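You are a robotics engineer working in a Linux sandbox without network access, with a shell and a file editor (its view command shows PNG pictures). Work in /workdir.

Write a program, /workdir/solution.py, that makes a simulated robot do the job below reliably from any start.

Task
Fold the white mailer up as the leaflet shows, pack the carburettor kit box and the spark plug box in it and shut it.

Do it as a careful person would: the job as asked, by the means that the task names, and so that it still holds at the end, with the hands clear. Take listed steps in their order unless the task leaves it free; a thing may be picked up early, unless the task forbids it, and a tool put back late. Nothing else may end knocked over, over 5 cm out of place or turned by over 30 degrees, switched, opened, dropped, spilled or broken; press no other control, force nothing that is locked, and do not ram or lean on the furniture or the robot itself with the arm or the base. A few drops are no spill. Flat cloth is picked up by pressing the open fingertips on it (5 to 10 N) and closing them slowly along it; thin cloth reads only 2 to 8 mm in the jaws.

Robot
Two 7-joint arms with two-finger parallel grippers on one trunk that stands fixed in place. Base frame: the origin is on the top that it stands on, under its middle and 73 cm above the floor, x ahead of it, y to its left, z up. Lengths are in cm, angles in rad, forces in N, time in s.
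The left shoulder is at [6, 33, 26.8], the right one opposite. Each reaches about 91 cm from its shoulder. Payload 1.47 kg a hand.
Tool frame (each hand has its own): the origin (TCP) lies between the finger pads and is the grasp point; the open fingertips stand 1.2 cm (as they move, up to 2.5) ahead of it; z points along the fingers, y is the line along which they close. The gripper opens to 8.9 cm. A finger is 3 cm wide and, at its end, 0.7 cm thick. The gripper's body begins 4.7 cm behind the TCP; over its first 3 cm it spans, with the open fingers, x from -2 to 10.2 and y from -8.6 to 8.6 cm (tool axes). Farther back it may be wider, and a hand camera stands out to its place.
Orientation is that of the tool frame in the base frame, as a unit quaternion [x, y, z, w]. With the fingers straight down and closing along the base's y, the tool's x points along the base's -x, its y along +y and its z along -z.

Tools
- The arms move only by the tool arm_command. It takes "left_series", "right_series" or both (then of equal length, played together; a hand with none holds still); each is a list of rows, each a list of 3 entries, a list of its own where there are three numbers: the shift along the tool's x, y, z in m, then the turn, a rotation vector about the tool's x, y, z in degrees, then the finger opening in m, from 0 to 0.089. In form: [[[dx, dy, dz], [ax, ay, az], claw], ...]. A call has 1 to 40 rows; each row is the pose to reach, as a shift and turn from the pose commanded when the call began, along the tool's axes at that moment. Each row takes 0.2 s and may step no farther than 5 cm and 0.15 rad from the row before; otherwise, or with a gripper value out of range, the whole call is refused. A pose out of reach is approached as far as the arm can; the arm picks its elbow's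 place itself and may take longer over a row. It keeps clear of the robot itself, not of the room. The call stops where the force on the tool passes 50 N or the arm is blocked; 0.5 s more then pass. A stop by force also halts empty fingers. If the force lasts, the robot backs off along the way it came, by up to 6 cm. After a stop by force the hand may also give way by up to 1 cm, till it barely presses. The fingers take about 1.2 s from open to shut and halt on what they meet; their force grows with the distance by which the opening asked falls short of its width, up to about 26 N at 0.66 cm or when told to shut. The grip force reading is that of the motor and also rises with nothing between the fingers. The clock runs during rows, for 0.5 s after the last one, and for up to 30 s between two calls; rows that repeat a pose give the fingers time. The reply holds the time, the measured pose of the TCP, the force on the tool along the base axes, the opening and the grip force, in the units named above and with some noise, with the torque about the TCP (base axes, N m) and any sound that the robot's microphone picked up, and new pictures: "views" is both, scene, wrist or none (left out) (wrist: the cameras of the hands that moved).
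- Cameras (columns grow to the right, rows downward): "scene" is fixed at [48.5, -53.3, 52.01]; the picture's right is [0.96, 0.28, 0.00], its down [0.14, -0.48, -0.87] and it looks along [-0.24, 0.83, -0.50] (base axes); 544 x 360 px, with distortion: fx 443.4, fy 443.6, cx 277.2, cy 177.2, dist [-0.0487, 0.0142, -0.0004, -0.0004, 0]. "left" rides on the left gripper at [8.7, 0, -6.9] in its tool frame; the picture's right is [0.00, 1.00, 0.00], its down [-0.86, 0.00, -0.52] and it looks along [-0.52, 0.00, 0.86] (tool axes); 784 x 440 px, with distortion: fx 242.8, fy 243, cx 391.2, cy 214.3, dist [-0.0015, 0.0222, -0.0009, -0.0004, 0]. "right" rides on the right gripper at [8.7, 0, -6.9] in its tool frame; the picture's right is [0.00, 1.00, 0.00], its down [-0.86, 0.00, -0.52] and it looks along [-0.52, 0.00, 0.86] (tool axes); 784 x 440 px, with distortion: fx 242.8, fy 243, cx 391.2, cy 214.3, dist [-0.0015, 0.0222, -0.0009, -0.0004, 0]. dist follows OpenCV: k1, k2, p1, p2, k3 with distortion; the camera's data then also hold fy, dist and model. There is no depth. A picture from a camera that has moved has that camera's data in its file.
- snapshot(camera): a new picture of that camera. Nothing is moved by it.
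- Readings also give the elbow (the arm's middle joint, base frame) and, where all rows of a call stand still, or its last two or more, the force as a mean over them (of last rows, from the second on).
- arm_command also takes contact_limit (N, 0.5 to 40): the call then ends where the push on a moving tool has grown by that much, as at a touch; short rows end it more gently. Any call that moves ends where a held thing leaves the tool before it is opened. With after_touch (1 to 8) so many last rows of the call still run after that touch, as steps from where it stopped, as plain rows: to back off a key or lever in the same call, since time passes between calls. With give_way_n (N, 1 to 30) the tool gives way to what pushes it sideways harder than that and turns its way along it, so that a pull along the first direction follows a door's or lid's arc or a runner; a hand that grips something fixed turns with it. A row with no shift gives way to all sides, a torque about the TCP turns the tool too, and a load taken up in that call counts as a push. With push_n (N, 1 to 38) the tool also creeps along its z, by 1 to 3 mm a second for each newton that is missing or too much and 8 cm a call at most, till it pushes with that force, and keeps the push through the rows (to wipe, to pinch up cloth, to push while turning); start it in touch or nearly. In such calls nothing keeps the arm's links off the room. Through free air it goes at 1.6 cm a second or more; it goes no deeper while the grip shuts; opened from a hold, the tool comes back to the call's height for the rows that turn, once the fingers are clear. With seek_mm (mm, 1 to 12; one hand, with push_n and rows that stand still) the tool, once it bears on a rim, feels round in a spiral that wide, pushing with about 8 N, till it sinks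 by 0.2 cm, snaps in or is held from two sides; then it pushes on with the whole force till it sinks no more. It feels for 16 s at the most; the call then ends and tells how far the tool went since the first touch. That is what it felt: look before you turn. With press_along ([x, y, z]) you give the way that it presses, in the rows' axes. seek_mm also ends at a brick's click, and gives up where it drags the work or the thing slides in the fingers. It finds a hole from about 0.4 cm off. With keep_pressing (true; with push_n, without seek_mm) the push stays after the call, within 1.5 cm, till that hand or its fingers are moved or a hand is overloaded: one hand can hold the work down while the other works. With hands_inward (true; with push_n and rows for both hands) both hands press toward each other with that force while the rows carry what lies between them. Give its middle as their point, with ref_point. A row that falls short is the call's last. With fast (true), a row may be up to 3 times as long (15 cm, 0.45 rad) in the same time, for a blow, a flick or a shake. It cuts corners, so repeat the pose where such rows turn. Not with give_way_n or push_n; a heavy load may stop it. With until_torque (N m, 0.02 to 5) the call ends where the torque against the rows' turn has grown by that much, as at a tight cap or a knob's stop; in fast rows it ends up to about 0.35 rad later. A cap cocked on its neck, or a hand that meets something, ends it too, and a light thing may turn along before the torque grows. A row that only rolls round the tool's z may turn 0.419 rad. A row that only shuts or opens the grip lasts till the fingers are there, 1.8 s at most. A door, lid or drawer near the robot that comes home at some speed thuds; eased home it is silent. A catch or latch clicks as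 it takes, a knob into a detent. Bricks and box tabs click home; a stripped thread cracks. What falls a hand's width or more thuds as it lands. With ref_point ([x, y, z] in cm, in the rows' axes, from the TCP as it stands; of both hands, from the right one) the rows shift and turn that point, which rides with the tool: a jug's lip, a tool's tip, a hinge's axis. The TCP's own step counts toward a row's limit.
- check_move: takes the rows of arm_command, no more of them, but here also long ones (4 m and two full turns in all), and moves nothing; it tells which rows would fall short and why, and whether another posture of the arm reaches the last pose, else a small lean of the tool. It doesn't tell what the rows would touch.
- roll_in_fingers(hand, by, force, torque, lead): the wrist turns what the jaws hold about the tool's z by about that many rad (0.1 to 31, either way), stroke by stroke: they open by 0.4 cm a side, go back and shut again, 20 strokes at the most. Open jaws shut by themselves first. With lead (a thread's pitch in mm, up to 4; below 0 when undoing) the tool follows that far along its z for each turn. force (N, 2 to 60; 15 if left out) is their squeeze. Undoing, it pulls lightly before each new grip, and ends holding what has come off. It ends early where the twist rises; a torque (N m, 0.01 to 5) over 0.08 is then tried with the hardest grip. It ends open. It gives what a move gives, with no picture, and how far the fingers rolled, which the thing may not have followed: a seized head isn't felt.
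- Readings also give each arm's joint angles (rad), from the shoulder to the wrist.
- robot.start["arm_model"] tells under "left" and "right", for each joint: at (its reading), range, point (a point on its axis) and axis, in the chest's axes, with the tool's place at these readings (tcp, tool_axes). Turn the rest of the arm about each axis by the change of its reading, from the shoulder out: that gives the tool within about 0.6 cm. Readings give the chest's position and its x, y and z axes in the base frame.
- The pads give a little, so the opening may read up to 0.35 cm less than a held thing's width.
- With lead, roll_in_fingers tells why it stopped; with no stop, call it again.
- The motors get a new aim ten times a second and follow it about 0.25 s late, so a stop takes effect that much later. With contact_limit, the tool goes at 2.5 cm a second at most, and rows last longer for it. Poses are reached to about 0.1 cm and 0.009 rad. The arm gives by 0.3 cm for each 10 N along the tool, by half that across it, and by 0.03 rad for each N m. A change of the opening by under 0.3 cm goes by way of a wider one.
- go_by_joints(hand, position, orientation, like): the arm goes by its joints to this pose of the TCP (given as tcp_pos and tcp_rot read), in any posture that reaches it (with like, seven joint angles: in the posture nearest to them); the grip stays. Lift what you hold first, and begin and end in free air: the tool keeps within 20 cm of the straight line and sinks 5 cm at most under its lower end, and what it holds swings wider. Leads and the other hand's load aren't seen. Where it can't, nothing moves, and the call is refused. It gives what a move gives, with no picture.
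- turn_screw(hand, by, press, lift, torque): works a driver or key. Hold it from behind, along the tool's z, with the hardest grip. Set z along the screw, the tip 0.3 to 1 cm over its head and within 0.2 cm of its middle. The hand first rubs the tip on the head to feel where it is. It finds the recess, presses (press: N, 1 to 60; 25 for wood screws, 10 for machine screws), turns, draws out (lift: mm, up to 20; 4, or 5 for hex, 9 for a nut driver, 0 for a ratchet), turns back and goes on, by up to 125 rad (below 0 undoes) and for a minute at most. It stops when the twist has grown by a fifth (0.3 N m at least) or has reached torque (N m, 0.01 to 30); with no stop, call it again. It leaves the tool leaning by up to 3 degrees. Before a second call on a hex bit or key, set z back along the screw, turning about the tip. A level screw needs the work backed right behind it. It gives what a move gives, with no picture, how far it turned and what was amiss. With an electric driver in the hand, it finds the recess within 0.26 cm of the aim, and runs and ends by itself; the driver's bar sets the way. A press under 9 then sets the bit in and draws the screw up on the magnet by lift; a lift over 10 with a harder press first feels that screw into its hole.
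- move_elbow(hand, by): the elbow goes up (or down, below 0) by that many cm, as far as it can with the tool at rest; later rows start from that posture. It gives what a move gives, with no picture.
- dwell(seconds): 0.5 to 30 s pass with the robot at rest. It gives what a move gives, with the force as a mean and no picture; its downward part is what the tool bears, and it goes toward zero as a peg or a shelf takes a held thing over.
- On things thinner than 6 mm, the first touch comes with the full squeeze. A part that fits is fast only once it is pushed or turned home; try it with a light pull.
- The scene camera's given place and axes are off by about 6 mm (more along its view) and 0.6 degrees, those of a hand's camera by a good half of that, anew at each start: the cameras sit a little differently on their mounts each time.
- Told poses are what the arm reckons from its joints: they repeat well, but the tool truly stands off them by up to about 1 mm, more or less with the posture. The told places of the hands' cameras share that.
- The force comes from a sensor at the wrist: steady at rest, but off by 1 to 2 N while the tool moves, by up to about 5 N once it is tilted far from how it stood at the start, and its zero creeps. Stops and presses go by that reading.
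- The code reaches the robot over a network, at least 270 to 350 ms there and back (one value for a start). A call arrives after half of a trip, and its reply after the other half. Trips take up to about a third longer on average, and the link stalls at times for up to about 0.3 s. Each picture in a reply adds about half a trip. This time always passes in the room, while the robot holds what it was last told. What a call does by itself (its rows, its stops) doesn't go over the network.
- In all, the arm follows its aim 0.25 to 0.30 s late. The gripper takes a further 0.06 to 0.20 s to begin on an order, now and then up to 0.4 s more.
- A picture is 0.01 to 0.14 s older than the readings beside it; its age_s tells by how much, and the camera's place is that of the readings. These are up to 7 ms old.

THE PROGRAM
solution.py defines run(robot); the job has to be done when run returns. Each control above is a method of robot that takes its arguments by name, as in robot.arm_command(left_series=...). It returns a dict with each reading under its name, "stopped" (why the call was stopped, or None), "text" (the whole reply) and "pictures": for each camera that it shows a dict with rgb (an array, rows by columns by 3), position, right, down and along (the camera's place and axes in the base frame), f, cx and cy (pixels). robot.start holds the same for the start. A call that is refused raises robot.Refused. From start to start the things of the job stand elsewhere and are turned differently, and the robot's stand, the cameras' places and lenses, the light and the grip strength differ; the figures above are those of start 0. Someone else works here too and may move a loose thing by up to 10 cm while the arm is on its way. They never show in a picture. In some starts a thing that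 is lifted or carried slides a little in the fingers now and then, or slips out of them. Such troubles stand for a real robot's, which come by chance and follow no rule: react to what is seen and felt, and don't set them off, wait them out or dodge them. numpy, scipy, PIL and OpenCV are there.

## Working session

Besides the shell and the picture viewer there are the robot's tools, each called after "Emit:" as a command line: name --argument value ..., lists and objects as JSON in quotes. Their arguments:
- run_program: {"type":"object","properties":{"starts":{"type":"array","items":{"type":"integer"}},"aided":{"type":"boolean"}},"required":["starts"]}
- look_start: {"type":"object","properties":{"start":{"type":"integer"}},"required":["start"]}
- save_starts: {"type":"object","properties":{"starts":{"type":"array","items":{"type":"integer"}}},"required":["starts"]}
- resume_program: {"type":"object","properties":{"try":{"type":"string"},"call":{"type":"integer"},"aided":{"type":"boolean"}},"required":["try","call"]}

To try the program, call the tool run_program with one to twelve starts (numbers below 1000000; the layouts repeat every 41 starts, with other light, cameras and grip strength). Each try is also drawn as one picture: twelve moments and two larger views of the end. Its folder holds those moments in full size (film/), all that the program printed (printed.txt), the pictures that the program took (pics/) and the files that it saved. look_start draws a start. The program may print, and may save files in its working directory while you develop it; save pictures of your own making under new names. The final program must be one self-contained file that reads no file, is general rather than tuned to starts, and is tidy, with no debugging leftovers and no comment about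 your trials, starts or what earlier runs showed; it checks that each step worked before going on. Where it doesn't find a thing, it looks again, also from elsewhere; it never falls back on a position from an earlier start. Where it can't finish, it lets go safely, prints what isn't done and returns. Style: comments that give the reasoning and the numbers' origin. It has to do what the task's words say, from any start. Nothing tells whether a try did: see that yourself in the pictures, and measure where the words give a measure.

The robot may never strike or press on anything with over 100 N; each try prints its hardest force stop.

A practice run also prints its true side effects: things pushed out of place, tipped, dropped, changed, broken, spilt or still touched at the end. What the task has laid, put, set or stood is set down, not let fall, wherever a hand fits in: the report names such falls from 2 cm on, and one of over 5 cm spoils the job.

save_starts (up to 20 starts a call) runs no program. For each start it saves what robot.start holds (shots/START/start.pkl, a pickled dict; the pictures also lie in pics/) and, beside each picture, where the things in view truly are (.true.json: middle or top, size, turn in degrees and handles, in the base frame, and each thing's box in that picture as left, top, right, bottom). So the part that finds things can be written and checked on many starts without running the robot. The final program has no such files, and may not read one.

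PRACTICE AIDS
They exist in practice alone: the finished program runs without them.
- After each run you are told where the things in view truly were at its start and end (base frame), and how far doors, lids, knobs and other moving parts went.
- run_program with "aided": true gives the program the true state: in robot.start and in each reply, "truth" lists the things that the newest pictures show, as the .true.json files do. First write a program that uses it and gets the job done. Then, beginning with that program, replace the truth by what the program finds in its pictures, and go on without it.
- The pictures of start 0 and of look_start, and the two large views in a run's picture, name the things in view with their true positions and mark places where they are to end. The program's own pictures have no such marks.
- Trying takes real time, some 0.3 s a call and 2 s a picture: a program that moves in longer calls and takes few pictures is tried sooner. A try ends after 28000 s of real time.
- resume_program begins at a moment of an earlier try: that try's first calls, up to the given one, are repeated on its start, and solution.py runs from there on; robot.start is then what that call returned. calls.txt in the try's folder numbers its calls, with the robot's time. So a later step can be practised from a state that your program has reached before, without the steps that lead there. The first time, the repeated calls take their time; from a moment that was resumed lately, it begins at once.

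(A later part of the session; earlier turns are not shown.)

```bash
cd /workdir; cat src/a_head.py src/b_arms.py src/z_run.py
```

```text
"""Fold a roll-end mailer, pack two small boxes in it and shut it.

Lengths are in cm, angles in degrees and forces in N unless a name says otherwise.
Places on the mailer are given in its own frame: the origin lies under the middle of its
floor, u points to the front wall, v along that wall and z up.  The left hand works on the
+v side and the right hand on the -v side; `side` is +1 or -1 accordingly.
"""
import itertools
import re
from collections import namedtuple
from contextlib import suppress

import cv2
import numpy as np
from scipy.ndimage import map_coordinates
from scipy.spatial.transform import Rotation

LEFT, RIGHT = 'left', 'right'
HAND = {1: LEFT, -1: RIGHT}
SIDE = {LEFT: 1, RIGHT: -1}
X, Y, Z = np.eye(3)


class Failed(Exception):
    """A step did not work."""


def need(ok, why):
    if not ok:
        raise Failed(why)


# ---------------------------------------------------------------- geometry

Pose = namedtuple('Pose', 'p R claw')       # TCP, tool axes, finger opening; None keeps the last
WAIT = Pose(None, None, None)


def claw(opening):
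    return Pose(None, None, opening)


def sin(angle):
    return np.sin(np.radians(angle))


def cos(angle):
    return np.cos(np.radians(angle))


def wrap(angle):
    return (angle + 180) % 360 - 180


def unit(v):
    return np.asarray(v, float) / np.linalg.norm(v)


def units(rows):
    return rows / (np.linalg.norm(rows, axis=-1, keepdims=True) + 1e-9)


def dots(first, second):
    return (first * second).sum(-1)


def rot(axis, angle):
    return Rotation.from_rotvec(unit(axis) * np.radians(angle)).as_matrix()


def slope(angle):
    """The direction that rises by this angle from +u toward +z."""
    return np.array([cos(angle), 0, sin(angle)])


def steps(start, end, most):
    """Even steps of at most this size, without the start."""
    return np.linspace(start, end, int(np.ceil(abs(end - start) / most)) + 1)[1:]


def sided(side, u, v, z):
    return np.array([u, side * v, z], float)


def tool(camera, lean=0, toward=0):
    """Tool axes: fingers down, the camera on the side `camera`, the wrist leaning `toward`."""
    x = np.array([cos(camera), sin(camera), 0])
    return rot([-sin(toward), cos(toward), 0], lean) @ np.column_stack([x, np.cross(-Z, x), -Z])


def tip_ahead(opening):
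    """How far the fingertips stand ahead of the TCP: they swing on 5.5 cm links, from the
    stated 1.2 cm when open to 2.5 cm."""
    return np.sqrt(5.5 ** 2 - (opening / 2 - 0.9) ** 2) - 3.0


def tip_reach(axes, direction):
    """How far the corner of the shut fingertips (3 x 1.3 cm) stands out in a direction."""
    return 1.5 * abs(direction @ axes[:, 0]) + 0.65 * abs(direction @ axes[:, 1])


def backed(pose, distance):
    return pose._replace(p=pose.p - distance * pose.R[:, 2])


def raised(pose, height):
    return pose._replace(p=pose.p + height * Z)


class Frame:
    """A thing's place on the bench; yaw is the direction of its v axis."""

    def __init__(self, x, y, yaw):
        self.o = np.array([x, y, 0.0])
        self.yaw = yaw
        self.R = rot(Z, yaw - 90)

    def world(self, points):
        return self.o + np.asarray(points, float) @ self.R.T

    def local(self, points):
        return (np.asarray(points, float) - self.o) @ self.R

    def pose(self, tips, axes, width=0, opening=None):
        """The pose with the middle of the fingertips, `width` apart, at `tips`.  `opening` is
        what the fingers are told, where that differs from the width because they grip."""
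        axes = self.R @ axes
        return Pose(self.world(tips) - axes[:, 2] * tip_ahead(width), axes,
                    width if opening is None else opening)

    def carried(self, pose, to):
        """Where a pose goes when it rides along with this frame to another."""
        return Pose(to.world(self.local(pose.p)), to.R @ self.R.T @ pose.R, pose.claw)

    def swung(self, pose, pivot, axis, angle):
        """A pose turned about a line of this frame."""
        turn, pivot = rot(self.R @ axis, angle), self.world(pivot)
        return Pose(pivot + turn @ (pose.p - pivot), turn @ pose.R, pose.claw)

    def way_to(self, goal):
        turn = wrap(goal.yaw - self.yaw)
        count = int(max(abs(turn) / 5, np.linalg.norm(goal.o - self.o) / 2)) + 1
        return [Frame(*(self.o + (goal.o - self.o) * f)[:2], self.yaw + turn * f)
                for f in np.linspace(0, 1, count + 1)[1:]]

    def near(self, other, distance, angle):
        return np.linalg.norm(self.o - other.o) < distance and abs(wrap(self.yaw - other.yaw)) < angle


def segment_gaps(a, b, c, d):
    """Distances between the segments a-b and c-d; the arrays broadcast."""
    e, f, w = b - a, d - c, a - c
    ee, ff, ef, ew, fw = dots(e, e) + 1e-9, dots(f, f) + 1e-9, dots(e, f), dots(e, w), dots(f, w)
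    s = np.clip((ef * fw - ew * ff) / (ee * ff - ef * ef + 1e-9), 0, 1)
    t = np.clip((ef * s + fw) / ff, 0, 1)
    s = np.clip((ef * t - ew) / ee, 0, 1)
    return np.linalg.norm(w + s[..., None] * e - t[..., None] * f, axis=-1)


# ---------------------------------------------------------------- the arms

# The robot's body as capsules (end, end, radius), sized from the pictures: the pole between
# the arms with its foot and bracket, and the column under each shoulder.
POLE = [((0, 0, 0), (0, 0, 90), 1.8), ((0, 0, 0), (0, 0, 4), 4.5), ((-7, 0, 11), (5, 0, 11), 2.8)]
COLUMN = {hand: [((6, 33 * side, 0), (6, 33 * side, 27), 5.0), ((6, 33 * side, -4), (6, 33 * side, -3), 7.0)]
          for hand, side in SIDE.items()}


def hand_capsules(pose, with_camera=True):
    tip, half = tip_ahead(pose.claw), pose.claw / 2
    parts = [((0, -2.5, -7.4), (0, 2.5, -7.4), 3.1), ((0, 0, -11), (0, 0, -25), 4.8)]
    if with_camera:
        parts.append(((9.1, 0, -8.1), (6, 0, -10), 2.0))
    for s in (1, -1):
        knuckle = (0, s * (4.6 + 0.76 * half), -4.3 - 0.12 * half ** 2)
        parts += [((x, s * (half + 0.4), tip - 0.5), (x, s * (half + 0.7), tip - 4.5), 0.9) for x in (-0.8, 0.8)]
        parts += [((0, s * (half + 1), tip - 4.5), knuckle, 1.2), (knuckle, (0, s * 4, -8.5), 1.2)]
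    return [(pose.p + pose.R @ a, pose.p + pose.R @ b, r) for a, b, r in parts]


def capsule_gaps(first, second):
    a, b, r = (np.array(column, float) for column in zip(*first))
    c, d, s = (np.array(column, float) for column in zip(*second))
    return segment_gaps(a[:, None], b[:, None], c, d) - r[:, None] - s


class ArmModel:
    """The kinematics that the robot tells, to choose postures and to judge reach."""

    def __init__(self, hand, told, chest):
        self.hand, self.told, self.chest = hand, told, np.array(chest, float)
        self.limits = np.array(told['range'])
        self.wall = -np.inf         # the y of a wall that may stand on the right

    def forward(self, angles):
        """The tool's place and axes, and a point and the direction of each joint's axis."""
        turn, shift, points, axes = np.eye(3), self.chest, [], []
        for axis, point, change in zip(self.told['axis'], self.told['point'], np.asarray(angles) - self.told['at']):
            points.append(turn @ point + shift)
            axes.append(turn @ unit(axis))
            step = rot(axis, np.degrees(change))
            turn, shift = turn @ step, turn @ (point - step @ point) + shift
        return (turn @ self.told['tcp'] + shift, turn @ np.transpose(self.told['tool_axes']),
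                np.array(points), np.array(axes))

    def posture(self, pose, start=None):
        """Joint angles (rad) for a pose, with the elbow up; None where they are not found.
        From the angles `start` the wrist turns on the short way, even past its end."""
        q = start
        if start is None:
            way = pose.p - self.chest - self.told['point'][0]
            q = np.array([np.arctan2(way[1], way[0]) * self.told['axis'][0][2], -0.2, 0, 2.0, 0, 1.3, 0])
            q[6] = max(np.linspace(-3, 3, 13), key=lambda a: np.trace(self.forward([*q[:6], a])[1].T @ pose.R))
        for count in range(60):
            p, R, points, axes = self.forward(q)
            miss = np.r_[(pose.p - p) / 30, Rotation.from_matrix(pose.R @ R.T).as_rotvec()]
            if count > 15 and np.linalg.norm(miss) < 0.003:
                return q if start is not None else np.r_[q[:6], np.radians(wrap(np.degrees(q[6])))]
            jacobian = np.vstack([np.cross(axes, p - points).T / 30, axes.T])
            inverse = jacobian.T @ np.linalg.inv(jacobian @ jacobian.T + 1e-3 * np.eye(6))
            untwist = -q * [0, 0, 0.3, 0, 0.1, 0, 0]
            housing = points[3] - 7.5 * axes[3]
            untwist[:3] += 0.003 * max(0, self.wall + 16 - housing[1]) * np.cross(axes[:3], housing - points[:3])[:, 1]
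            step = inverse @ miss + (np.eye(7) - inverse @ jacobian) @ untwist
            q = q + step * min(1, 0.3 / (np.abs(step).max() + 1e-9))
        return None

    def capsules(self, angles):
        p, R, points, _ = self.forward(angles)
        return [(points[1], points[2], 6.0), (points[3], points[4], 5.5), (points[4], p - 24 * R[:, 2], 5.0)]

    def wall_gap(self, angles):
        """The elbow's housing stands out 13 cm to the right."""
        p, _, points, axes = self.forward(angles)
        return min((points[3] - 7.5 * axes[3])[1] - 5.5, p[1] - 11, points[4][1] - 8) - self.wall

    def ease(self, *poses):
        """The margin with which a run of poses is reached, below 0 where it is not: the least
        of the joints' distances from their ends (rad) and the gaps to the body (10 cm as 1).
        The robot keeps its links some 2 cm off its body, and its hands 3 cm off the columns."""
        other, margins, q = COLUMN[HAND[-SIDE[self.hand]]], [], None
        for pose in poses:
            q = self.posture(pose, q)
            if q is None:
                return -1.0
            margins += [(q - self.limits[:, 0]).min(), (self.limits[:, 1] - q).min(), (self.wall_gap(q) - 1) / 10,
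                        (capsule_gaps(self.capsules(q), POLE + other).min() - 2) / 10,
                        capsule_gaps(hand_capsules(pose), POLE).min() / 10,
                        (capsule_gaps(hand_capsules(pose), other + COLUMN[self.hand]).min() - 3) / 10]
        return min(margins)


class Arms:
    """Moves the hands along poses in the base frame."""

    def __init__(self, robot):
        self.robot = robot
        self.reading = robot.start
        self.heard = ''
        self.model = {hand: ArmModel(hand, robot.start['arm_model'][hand], robot.start['chest position'])
                      for hand in SIDE}
        self.aim = {hand: self.pose(hand) for hand in SIDE}
        # Each hand waits high above its own side of the bench.
        self.home = {hand: Pose(np.array([30.0, 36 * side, 24]), tool(0), None) for hand, side in SIDE.items()}

    def mind_wall(self, y):
        """With its hand held farther out, the right elbow does not swing back toward a wall."""
        self.model[RIGHT].wall = y
        self.home[RIGHT] = Pose(np.array([46.0, -16, 24]), tool(0), None)

    def pose(self, hand):
        return Pose(np.array(self.reading[hand + '_tcp_pos'], float),
                    Rotation.from_quat(self.reading[hand + '_tcp_rot']).as_matrix(), self.opening(hand))

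    def opening(self, hand):
        return min(8.9, self.reading[hand + '_opening'])

    def force(self, hand):
        return np.array(self.reading[hand + '_contact_force'], float)

    def capsules(self, looking=None):
        """The whole robot as it stands, less the camera that is looking."""
        parts = list(POLE)
        for hand in SIDE:
            parts += COLUMN[hand] + self.model[hand].capsules(self.reading[hand + '_joint angles'])
            parts += hand_capsules(self.pose(hand), hand != looking)
        return parts

    def gap_between(self, poses):
        """The room between each arm's links and the other arm and hand, with the hands at these poses."""
        postures = {hand: self.model[hand].posture(pose) for hand, pose in poses.items()}
        if any(q is None for q in postures.values()):
            return -10
        (links, hand), (other_links, other_hand) = ((self.model[name].capsules(postures[name]), hand_capsules(pose))
                                                    for name, pose in poses.items())
        return min(capsule_gaps(links, other_links + other_hand).min(), capsule_gaps(hand, other_links).min())

    def go(self, hand, *poses, step=4.0, **options):
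        """Go through the poses, in rows of at most `step` cm.  False if a contact_limit ended it."""
        return self.together({hand: poses}, step, **options)

    def together(self, ways, step=4.0, **options):
        paths = {hand: self.cut(self.aim[hand], poses, step) for hand, poses in ways.items()}
        length = max(map(len, paths.values()))
        paths = {hand: path + path[-1:] * (length - len(path)) for hand, path in paths.items()}
        holding = [hand for hand, path in paths.items() if self.aim[hand].claw == path[-1].claw == 0 and self.opening(hand) > 0.15]
        for first in range(0, length, 40):
            self.reading = self.robot.arm_command(**options, **{
                hand + '_series': self.rows(hand, path[first:first + 40]) for hand, path in paths.items()})
            self.heard += self.reading['text']
            stopped, arrived = self.reading['stopped'], not self.reading['stopped']
            for hand, path in paths.items():
                self.aim[hand] = aim = path[first:first + 40][-1]
                short = f'{hand} hand out of reach' in self.reading['text'] and np.linalg.norm(self.pose(hand).p - aim.p)
                if stopped or short > 0.2:
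                    self.aim[hand] = self.pose(hand)._replace(claw=aim.claw)
                arrived &= short < 1
            if stopped and 'held thing left' in stopped:
                # A flap that slides off a pushing finger gives this stop too; then go on.
                need(all(self.opening(hand) > 0.1 for hand in holding), 'what was held slipped out of the fingers')
                row = first + int(re.search(r'row (\d+)', stopped).group(1))
                return self.together({hand: path[min(row, length) - 1:] for hand, path in paths.items()}, step, **options)
            if stopped and 'as was asked' in stopped:
                return False
            need(arrived, stopped or 'a hand cannot reach its place')
        return True

    def dwell(self, seconds):
        self.reading = self.robot.dwell(seconds=seconds)

    @staticmethod
    def cut(start, poses, step):
        path = []
        for pose in poses:
            pose = Pose(*(old if new is None else new for old, new in zip(start, pose)))
            turn = Rotation.from_matrix(start.R.T @ pose.R).as_rotvec()
            count = int(np.ceil(max(np.linalg.norm(pose.p - start.p) / step, np.linalg.norm(turn) / 0.13, 1)))
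            path += [Pose(start.p + (pose.p - start.p) * f, start.R @ Rotation.from_rotvec(turn * f).as_matrix(), pose.claw)
                     for f in np.linspace(0, 1, count + 1)[1:]]
            start = pose
        return path

    def rows(self, hand, path):
        p, R, _ = self.aim[hand]
        return [[(R.T @ (pose.p - p) / 100).tolist(), Rotation.from_matrix(R.T @ pose.R).as_rotvec(degrees=True).tolist(),
                 float(np.clip(pose.claw / 100, 0, 0.089))] for pose in path]

    def travel(self, hand, pose):
        """Go through free air by the joints.  That also undoes the twist which the elbow and
        the wrist gather over many rows.  Where the robot finds no way, go by the waiting place."""
        if not self.by_joints(hand, pose):
            need(self.by_joints(hand, self.home[hand]) and self.by_joints(hand, pose),
                 f'the {hand} hand cannot go to {np.round(pose.p)}')
        if pose.claw not in (None, self.aim[hand].claw):
            self.go(hand, claw(pose.claw))

    def by_joints(self, hand, pose):
        q = self.model[hand].posture(pose)
        try:
            self.reading = self.robot.go_by_joints(hand=hand, position=pose.p.tolist(), like=None if q is None else q.tolist(),
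                                                   orientation=Rotation.from_matrix(pose.R).as_quat().tolist())
        except self.robot.Refused:
            return False
        stopped = self.reading['stopped']
        self.aim[hand] = (self.pose(hand) if stopped else pose)._replace(claw=self.aim[hand].claw)
        need(not stopped, f'the {hand} hand met something on its way')
        return True




# Each stage can begin with the hands free.  After a mishap the mailer is measured anew, with
# the folds that may have changed, and the stage is begun again.
STAGES = [('find the mailer and the two boxes', Job.survey, None),
          ('raise the front and back walls', Job.raise_walls, ['front', 'back']),
          ('fold the ears and the first side wall', Job.first_side, ['front', 'back']),
          ('fold the second side wall', Job.second_side, ['front', 'back']),
          ('pack the two boxes', Job.pack, []),
          ('bend the tuck', Job.crease_tuck, ['lid', 'tuck']),
          ('shut the lid with its wings and tuck inside', Job.shut_lid, ['lid', 'tuck', ('wing', 1), ('wing', -1)])]
TRIES = 5


def attempt(job, stage, loose):
    for number in range(TRIES):
        try:
            if number and loose is not None:
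                job.look(LEFT, RIGHT, loose=loose, thorough=True)
            stage(job)
            return True
        except (Failed, job.arms.robot.Refused) as trouble:
            print(f'Trouble: {trouble}.')
            with suppress(Failed, job.arms.robot.Refused):
                job.withdraw()
    return False


def run(robot):
    job = Job(robot)
    for number, (_, stage, loose) in enumerate(STAGES):
        if not attempt(job, stage, loose):
            print('Not done:', '; '.join(name for name, _, _ in STAGES[number:]) + '.')
            return
    print('The mailer is folded, packed and shut.')
```

```bash
cd /workdir; cat src/c_card.py; cat dev/h.py dev/mk.py dev/ed.py
```

```text
# ---------------------------------------------------------------- the things' shapes

# Measured on the flat blank.  The card is 0.3 thick and folds about its middle.
CARD = 0.15                                 # half the thickness
HALF_DEPTH, HALF_WIDTH, HEIGHT = 5.15, 9.3, 6.3
LID_DEPTH, WING_HINGE, EAR_HINGE = 9.95, 8.2, 8.95

Panel = namedtuple('Panel', 'parent outline')       # the outline begins with the hinge


def make_panels():
    def strip(near, far, half):
        return [(near, -half), (near, half), (far, half), (far, -half)]

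    panels = {'floor': Panel(None, strip(-HALF_DEPTH, HALF_DEPTH, HALF_WIDTH)),
              'front': Panel('floor', strip(HALF_DEPTH, 11.45, EAR_HINGE)),
              'back': Panel('floor', strip(-HALF_DEPTH, -11.45, EAR_HINGE)),
              'lid': Panel('back', strip(-11.45, -21.4, WING_HINGE)),
              'tuck': Panel('lid', [(-21.4, -7.75), (-21.4, 7.75), (-25.2, 7.75), (-26.55, 7.15), (-27.1, 5.8),
                                    (-27.1, -5.8), (-26.55, -7.15), (-25.2, -7.75)])}
    ear = [(11.3, EAR_HINGE), (5.5, EAR_HINGE), (5.5, 13.75), (9.6, 13.75), (11.15, 11.25)]
    one_side = {'front ear': ('front', ear),
                'back ear': ('back', [(-u, v) for u, v in ear]),
                'wing': ('lid', [(-20.8, WING_HINGE), (-11.7, WING_HINGE), (-12.15, 10.05), (-13.55, 12),
                                 (-16.05, 13.6), (-18.9, 13.6)]),
                'outer': ('floor', [(u, v) for v, u in strip(HALF_WIDTH, 15.6, 5.27)]),
                'top': ('outer', [(u, v) for v, u in strip(15.6, 16.25, 4.9)]),
                'inner': ('top', [(u, v) for v, u in strip(16.25, 22.45, 4.77)])}
    for side in HAND:
        for name, (parent, outline) in one_side.items():
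            panels[name, side] = Panel(parent if parent in panels else (parent, side), [(u, side * v) for u, v in outline])
    return {name: Panel(parent, np.array([(u, v, CARD) for u, v in outline])) for name, (parent, outline) in panels.items()}


PANELS = make_panels()


def inward_normals(outline):
    normals = np.cross(Z, np.roll(outline, -1, 0) - outline)
    normals /= np.linalg.norm(normals, axis=1)[:, None]
    return normals * np.sign((outline.mean(0) - outline[0]) @ normals[0])


def folded(folds):
    """Each panel's turn and shift in the mailer's frame, for fold angles by panel name."""
    placed = {'floor': (np.eye(3), np.zeros(3))}
    for name, (parent, outline) in list(PANELS.items())[1:]:
        turn, shift = placed[parent]
        if folds.get(name):
            bend = rot(np.cross(inward_normals(outline)[0], Z), folds[name])
            turn, shift = turn @ bend, turn @ (outline[0] - bend @ outline[0]) + shift
        placed[name] = turn, shift
    return tuple(np.array(column) for column in zip(*placed.values()))


def make_edges():
    """Points every 0.4 cm on the flat blank's cut edges and creases: the panel's number, the
    place, the direction into the panel, and for a crease the number of the panel beyond."""
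    names, rows = list(PANELS), []
    hinges = np.array([panel.outline[:2] for panel in list(PANELS.values())[1:]])
    for number, (parent, outline) in enumerate(PANELS.values()):
        for corner, (a, b, inward) in enumerate(zip(outline, np.roll(outline, -1, 0), inward_normals(outline))):
            count = int(np.linalg.norm(b - a) / 0.4)
            for point in a + (b - a) * (np.arange(count)[:, None] + 0.5) / count:
                if parent and corner == 0:
                    rows.append((number, point, inward, names.index(parent)))
                elif segment_gaps(point, point, hinges[:, 0], hinges[:, 1]).min() > 0.1:
                    in_notch = point[0] > 11.4 and abs(point[1]) < 1.1
                    rows += [] if in_notch else [(number, point, inward, -1)]
    return tuple(np.array(column) for column in zip(*rows))


EDGE_PANEL, EDGE_POINT, EDGE_INWARD, EDGE_BEYOND = make_edges()


def turned(turns, vectors):
    return np.einsum('nij,nj->ni', turns, vectors)


class Mailer(Frame):
    """Where the mailer is and how it is folded.  `support` is the share of its edges that a
    picture showed where they should be."""

    def __init__(self, x, y, yaw, folds):
        super().__init__(x, y, yaw)
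        self.folds, self.support = dict(folds), 0.0

    def at(self, frame, folds=()):
        return Mailer(*frame.o[:2], frame.yaw, {**self.folds, **dict(folds)})

    def changed(self, change, loose=()):
        return self.at(Frame(*self.o[:2] + change[:2], self.yaw + change[2]),
                       {name: self.folds.get(name, 0) + by for name, by in zip(loose, change[3:])})

    def panel(self, name):
        """The turn and shift that take a panel from the flat blank to its place in this frame."""
        turns, shifts = folded(self.folds)
        number = list(PANELS).index(name)
        return turns[number], shifts[number]

    def point_on(self, name, flat_point):
        turn, shift = self.panel(name)
        return turn @ flat_point + shift

    def pinch(self, name, flat_tips, flat_axes, opening=0):
        """The pose that has a panel between the fingers; the grip is given on the flat blank."""
        return self.pose(self.point_on(name, flat_tips), self.panel(name)[0] @ flat_axes, max(opening, 2 * CARD), opening)

    def riding(self, name, pose, to):
        """Where a hand that holds a panel goes when the mailer is moved and folded as `to`."""
        (turn, shift), (new_turn, new_shift) = self.panel(name), to.panel(name)
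        change = new_turn @ turn.T
        return Pose(to.world(change @ (self.local(pose.p) - shift) + new_shift), to.R @ change @ self.R.T @ pose.R, pose.claw)

    def bent(self, folds):
        return self.at(self, folds)

    def edges(self):
        turns, shifts = folded(self.folds)
        return turned(turns[EDGE_PANEL], EDGE_POINT) + shifts[EDGE_PANEL]

    def edges_seen_from(self, eye):
        """The edges that show: their numbers, the offset from the card's middle to the line
        that is seen, the direction across that line toward the card, and whether the card
        ends there (else it is a ridge between two faces)."""
        turns, shifts = folded(self.folds)
        points = self.edges()
        inward, normal = turned(turns[EDGE_PANEL], EDGE_INWARD), turns[EDGE_PANEL][:, :, 2]
        beyond = turned(turns[EDGE_BEYOND], -EDGE_INWARD)
        ray = units(self.local(eye) - points)
        across = units(np.cross(ray, np.cross(normal, inward)))
        across *= np.sign(dots(across, inward))[:, None]

        crease = EDGE_BEYOND >= 0
        rim = crease & (dots(across, beyond) > 0)
        face = np.where(crease[:, None], units(inward + beyond), normal)
        offset = CARD * np.where(rim[:, None], -across, face * np.sign(dots(face, ray))[:, None])
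        shows = np.where(crease, dots(inward, beyond) > -cos(30), dots(across, inward) > 0.15)
        shows &= ~self.hides(points + offset, ray)
        return np.flatnonzero(shows), offset[shows], across[shows], (~crease | rim)[shows]

    def hides(self, points, rays):
        """Whether a panel lies on the rays from these points (in the mailer's frame)."""
        hidden = np.zeros(len(points), bool)
        for turn, shift, panel in zip(*folded(self.folds), PANELS.values()):
            start, way = (points - shift) @ turn, rays @ turn
            run = (CARD - start[:, 2]) / (way[:, 2] + 1e-9)
            normals = inward_normals(panel.outline)
            inside = ((start + run[:, None] * way) @ normals.T - dots(panel.outline, normals)).min(1)
            hidden |= (run > 0.2) & (inside > -0.1)
        return hidden

    @staticmethod
    def tint(view):
        """The card is hardly ever as warm in colour as the bench, and mostly brighter."""
        return -view.warmth / 0.4 + 0.3 * view.light


# The two things to pack, as measured: length, width and height, and which way their colour
# differs from the bench's.
Kind = namedtuple('Kind', 'name size warm')
CARBURETTOR_KIT = Kind('carburettor kit box', (8.0, 4.8, 1.8), 1)
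SPARK_PLUG = Kind('spark plug box', (8.2, 2.4, 2.1), -1)


class Carton(Frame):
    """A small box lying flat, with its length along u."""

    def __init__(self, x, y, yaw, kind, lift=0.0):
        super().__init__(x, y, yaw)
        self.kind, self.lift, self.support = kind, lift, 0.0
        self.length, self.width, self.height = kind.size
        along = np.linspace(-0.9, 0.9, 12)[:, None]
        self.faces = np.repeat([(a * first, b * second) for first, second in ((Y, Z), (X, Z), (X, Y))
                                for a in (1, -1) for b in (1, -1)], len(along), 0)
        self.way = np.cross(self.faces[:, 0], self.faces[:, 1])
        self.unit_points = self.faces.sum(1) + self.way * np.tile(along, (12, 1))

    def at(self, frame):
        return Carton(*frame.o[:2], frame.yaw, self.kind, self.lift)

    def changed(self, change, loose=()):
        return self.at(Frame(*self.o[:2] + change[:2], self.yaw + change[2]))

    def edges(self):
        return (self.unit_points + Z) * self.kind.size / 2 + self.lift * Z

    def edges_seen_from(self, eye):
        ray = units(self.local(eye) - self.edges())
        shows = np.flatnonzero(np.maximum(dots(ray, self.faces[:, 0]), dots(ray, self.faces[:, 1])) > 0)
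        across = units(np.cross(ray, self.way))
        across *= -np.sign(dots(across, self.faces.sum(1)))[:, None]
        ends = dots(ray, self.faces[:, 0]) * dots(ray, self.faces[:, 1]) < 0
        return shows, np.zeros((len(shows), 3)), across[shows], ends[shows]

    def gaps(self, points):
        """How far points on the bench are from its footprint."""
        outside = np.abs(self.local(points)[:, :2]) - np.array(self.kind.size[:2]) / 2
        return np.linalg.norm(np.maximum(outside, 0), axis=1)

    def tint(self, view):
        return self.kind.warm * view.warmth / 0.6


# ---- dev harness
import pickle,sys,base64
NAMES={'front':'front wall','back':'back wall','lid':'lid','tuck':'tuck flap'}
for _s,_n in((1,'right'),(-1,'left')):
    for _k,_v in(('front ear','front ear'),('back ear','back ear'),('wing','lid wing'),('outer','outer wall'),('top','wall top'),('inner','inner wall')): NAMES[_k,_s]=_n+' '+_v
def short(k): return k if isinstance(k,str) else ''.join(w[0] for w in k[0].split())+'+-'[k[1]<0]
def truth(r): return {t['name'].replace('white mailer','').strip() or 'base':t for t in r.get('truth',[])}
class Spy:
    def __init__(s,robot): s.r=robot; s.start=robot.start; s.Refused=robot.Refused; s.n=CALL0; s.T={}; s.log=open('log.txt','w'); s.last=robot.start
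    def __getattr__(s,name):
        def f(**k):
            fr=sys._getframe(1); chain=[]
            while fr and len(chain)<2:
                if fr.f_code.co_name not in('dtogether','both','go','together','by_joints','travel','<listcomp>','f','view','dview','dlook','look'): chain.append(f'{fr.f_code.co_name}:{fr.f_lineno}')
                fr=fr.f_back
            s.n+=1
            try: r=getattr(s.r,name)(**k)
            except s.Refused as e: s.n-=1; print('REFUSED',chain,str(e)[:100]); raise
            s.last=r
            if name=='snapshot': s.T.update(truth(r)); return r
            hs=[h for h in SIDE if h+'_series' in k or k.get('hand')==h]
            note=[l[:150] for l in r['text'].split('\n') if 'allow a turn' not in l and not l.startswith(('left_','right_','chest','t:','truth','picture')) and l.strip()]
            line=f"{s.n} {r['t']} {' '.join(chain)} "+' '.join(f"{h[0]}{r[h+'_tcp_pos']} F{r[h+'_contact_force']} w{r[h+'_opening']} q4={r[h+'_joint angles'][3]} q7={r[h+'_joint angles'][6]} el{np.round(r[h+'_elbow']).tolist()}" for h in hs)+f' {note}'
            print(line,file=s.log,flush=True)
            if (r['stopped'] and 'as much as was asked' not in r['stopped'] and 'held thing' not in r['stopped']) or 'lean' in r['text'].replace('lean of','') or 'thud' in r['text']: print('!',s.n,chain,[x[:110] for x in note if 'allow a turn' not in x and 'so far' not in x])
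            return r
        return f
DATA=[]; PEND=[]
_view,_look,_together=Job.view,Job.look,Arms.together
def dview(j,hand):
    v=_view(j,hand); R=j.arms.robot
    PEND.append(dict(hand=hand,pic={k:(cv2.imencode('.png',x)[1] if k=='rgb' else x) for k,x in v.picture.items()},reading={k:x for k,x in j.arms.reading.items() if k not in('pictures','truth')},truth=truth(R.last),err=j.errors[hand].copy(),call=R.n,where=sys._getframe(1).f_code.co_name))
    DATA.append(PEND[-1]); return v
def report(j,tag,loose=()):
    T=j.arms.robot.T; M=j.mailer; out=f'{j.arms.robot.n} {tag} sup {M.support:.2f}'
    if 'base' in T:
        t=T['base']; d=M.R.T@(M.o-[*t['centre'][:2],0]); out+=f" at {t['centre'][:2]} {t['yaw']:.0f} err u{d[0]:.2f} v{d[1]:.2f} y{wrap(M.yaw-t['yaw']):.1f}"+(f" TILT {t['tilt']}" if t['tilt']>1 else '')
        for k,n in NAMES.items():
            if n in T and (k in loose or abs(M.folds.get(k,0)-T[n]['now'])>3): out+=f" {short(k)}={M.folds.get(k,0):.0f}/{T[n]['now']:.0f}"
    else: out+=f' at {np.round(M.o[:2],1)} {M.yaw:.0f} '+' '.join(f'{short(k)}={M.folds.get(k,0):.0f}' for k in loose)
    print(out,file=j.arms.robot.log)
    bad='base' in T and (np.abs(d[:2]).max()>.35 or abs(wrap(M.yaw-T['base']['yaw']))>1.5 or any(abs(M.folds.get(k,0)-T[NAMES[k]]['now'])>4 for k in loose if isinstance(k,str) and NAMES[k] in T))
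    if VERBOSE or bad or M.support<.5 or 'LOST' in tag: print(out)
def dlook(j,*hands,loose=(),**k):
    PEND.clear(); j.arms.robot.T={}; exp=j.mailer; tag=sys._getframe(1).f_code.co_name; err=None
    try: _look(j,*hands,loose=loose,**k)
    except Failed as e: err=e
    for d in PEND: d.update(tag=tag,look=PEND[0]['call'],loose=loose,expected=(*exp.o[:2],exp.yaw,exp.folds))
    report(j,tag+(' LOST' if err else ''),loose); T=j.arms.robot.T
    if RESCUE and 'base' in T:
        t=T['base']; G=Mailer(*t['centre'][:2],t['yaw'],{**exp.folds,**{k:T[NAMES[k]]['now'] for k in loose if NAMES[k] in T}})
        if err or not j.mailer.near(G,.4,1.6) or any(abs(G.folds.get(k,0)-j.mailer.folds.get(k,0))>3.5 for k in loose if isinstance(k,str)): print('   RESCUED'); j.mailer=G; err=None
    if err: raise err
    return j.mailer
def dtogether(a,ways,*x,**k):
    ok=_together(a,ways,*x,**k)
    if not ok and not a.reading['stopped']: print('! SHORT',a.robot.n,list(ways))
    return ok
_withdraw=Job.withdraw
def dwithdraw(j): print('  withdraw at call',j.arms.robot.n); _withdraw(j)
Job.withdraw=dwithdraw
Job.view,Job.look,Arms.together=dview,dlook,dtogether
def pack_state(j): return dict(cramped=j.places is CRAMPED,err=j.errors,M=(*j.mailer.o[:2],j.mailer.yaw,j.mailer.folds),C={k.name:(*c.o[:2],c.yaw) for k,c in j.cartons.items()},aim={h:tuple(p) for h,p in j.arms.aim.items()},model=j.arms.robot.start['arm_model'],call=j.arms.robot.n)
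def run(robot):
    if STATE: S=pickle.loads(base64.b64decode(STATE)); robot.start.setdefault('arm_model',S['model'])
    j=Job(Spy(robot)); states={}
    if STATE:
        j.places=CRAMPED if S.get('cramped') else ROOMY; S.get('cramped') and j.arms.mind_wall(-50.3); j.errors=S['err']; j.mailer=Mailer(*S['M']); j.arms.aim={h:Pose(*p) for h,p in S['aim'].items()}
        j.cartons={k:Carton(*S['C'][k.name],k) for k in(CARBURETTOR_KIT,SPARK_PLUG)}
    try:
        names=[s[1].__name__ for s in STAGES]
        for _,stage,loose in STAGES[names.index(FIRST):names.index(LAST)+1]:
            name=stage.__name__
            if j.mailer: states[name]=pickle.loads(pickle.dumps(pack_state(j)))
            print('==',name,j.arms.robot.n,j.arms.reading['t'],file=j.arms.robot.log)
            if not attempt(j,stage,loose): print('FAILED in',name,j.arms.robot.n); return
            if name=='survey':
                report(j,name); T=j.arms.robot.T
                for k,c in j.cartons.items():
                    if k.name in T and np.abs(c.o[:2]-T[k.name]['centre'][:2]).max()>.7: print('carton off',k.name,c.o[:2]-T[k.name]['centre'][:2])
        print('ALL DONE',j.arms.reading['t'])
    finally: pickle.dump(states,open('states.pkl','wb')); pickle.dump(DATA,open('data.pkl','wb'))
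# usage: mk.py FIRST LAST [run folder to resume] [norescue]
import sys,glob,pickle,base64,ast
first,last=sys.argv[1:3]; st=None; call=0
if len(sys.argv)>3 and sys.argv[3]!='-':
    S=pickle.load(open(f'/workdir/runs/{sys.argv[3]}/states.pkl','rb'))[first]; st=base64.b64encode(pickle.dumps(S)).decode(); call=S['call']; print('resume at call',call)
s=''.join(open(f).read() for f in sorted(glob.glob('/workdir/src/[a-z]_*.py')))
s+=f'FIRST={first!r}; LAST={last!r}; CALL0={call}; RESCUE=False; VERBOSE={"v" in sys.argv}; STATE={st!r}\n'+open('/workdir/dev/h.py').read()+(open('/workdir/dev/inject.py').read() if 'inject' in sys.argv else '')
ast.parse(s); open('/workdir/solution.py','w').write(s)
def sub(f,a,b,n=1):
    p='/workdir/'+f; s=open(p).read()
    assert s.count(a)>=1,('missing',a[:60])
    assert n==0 or s.count(a)==n,('count',s.count(a),a[:60])
    open(p,'w').write(s.replace(a,b))
def between(f,a,b,new):
    p='/workdir/'+f; s=open(p).read(); i=s.index(a); j=s.index(b,i); open(p,'w').write(s[:i]+new+s[j:])
J='src/f_job.py'; A='src/b_arms.py'; C='src/c_card.py'; D='src/d_eyes.py'; G='src/a_head.py'; H='dev/h.py'
```

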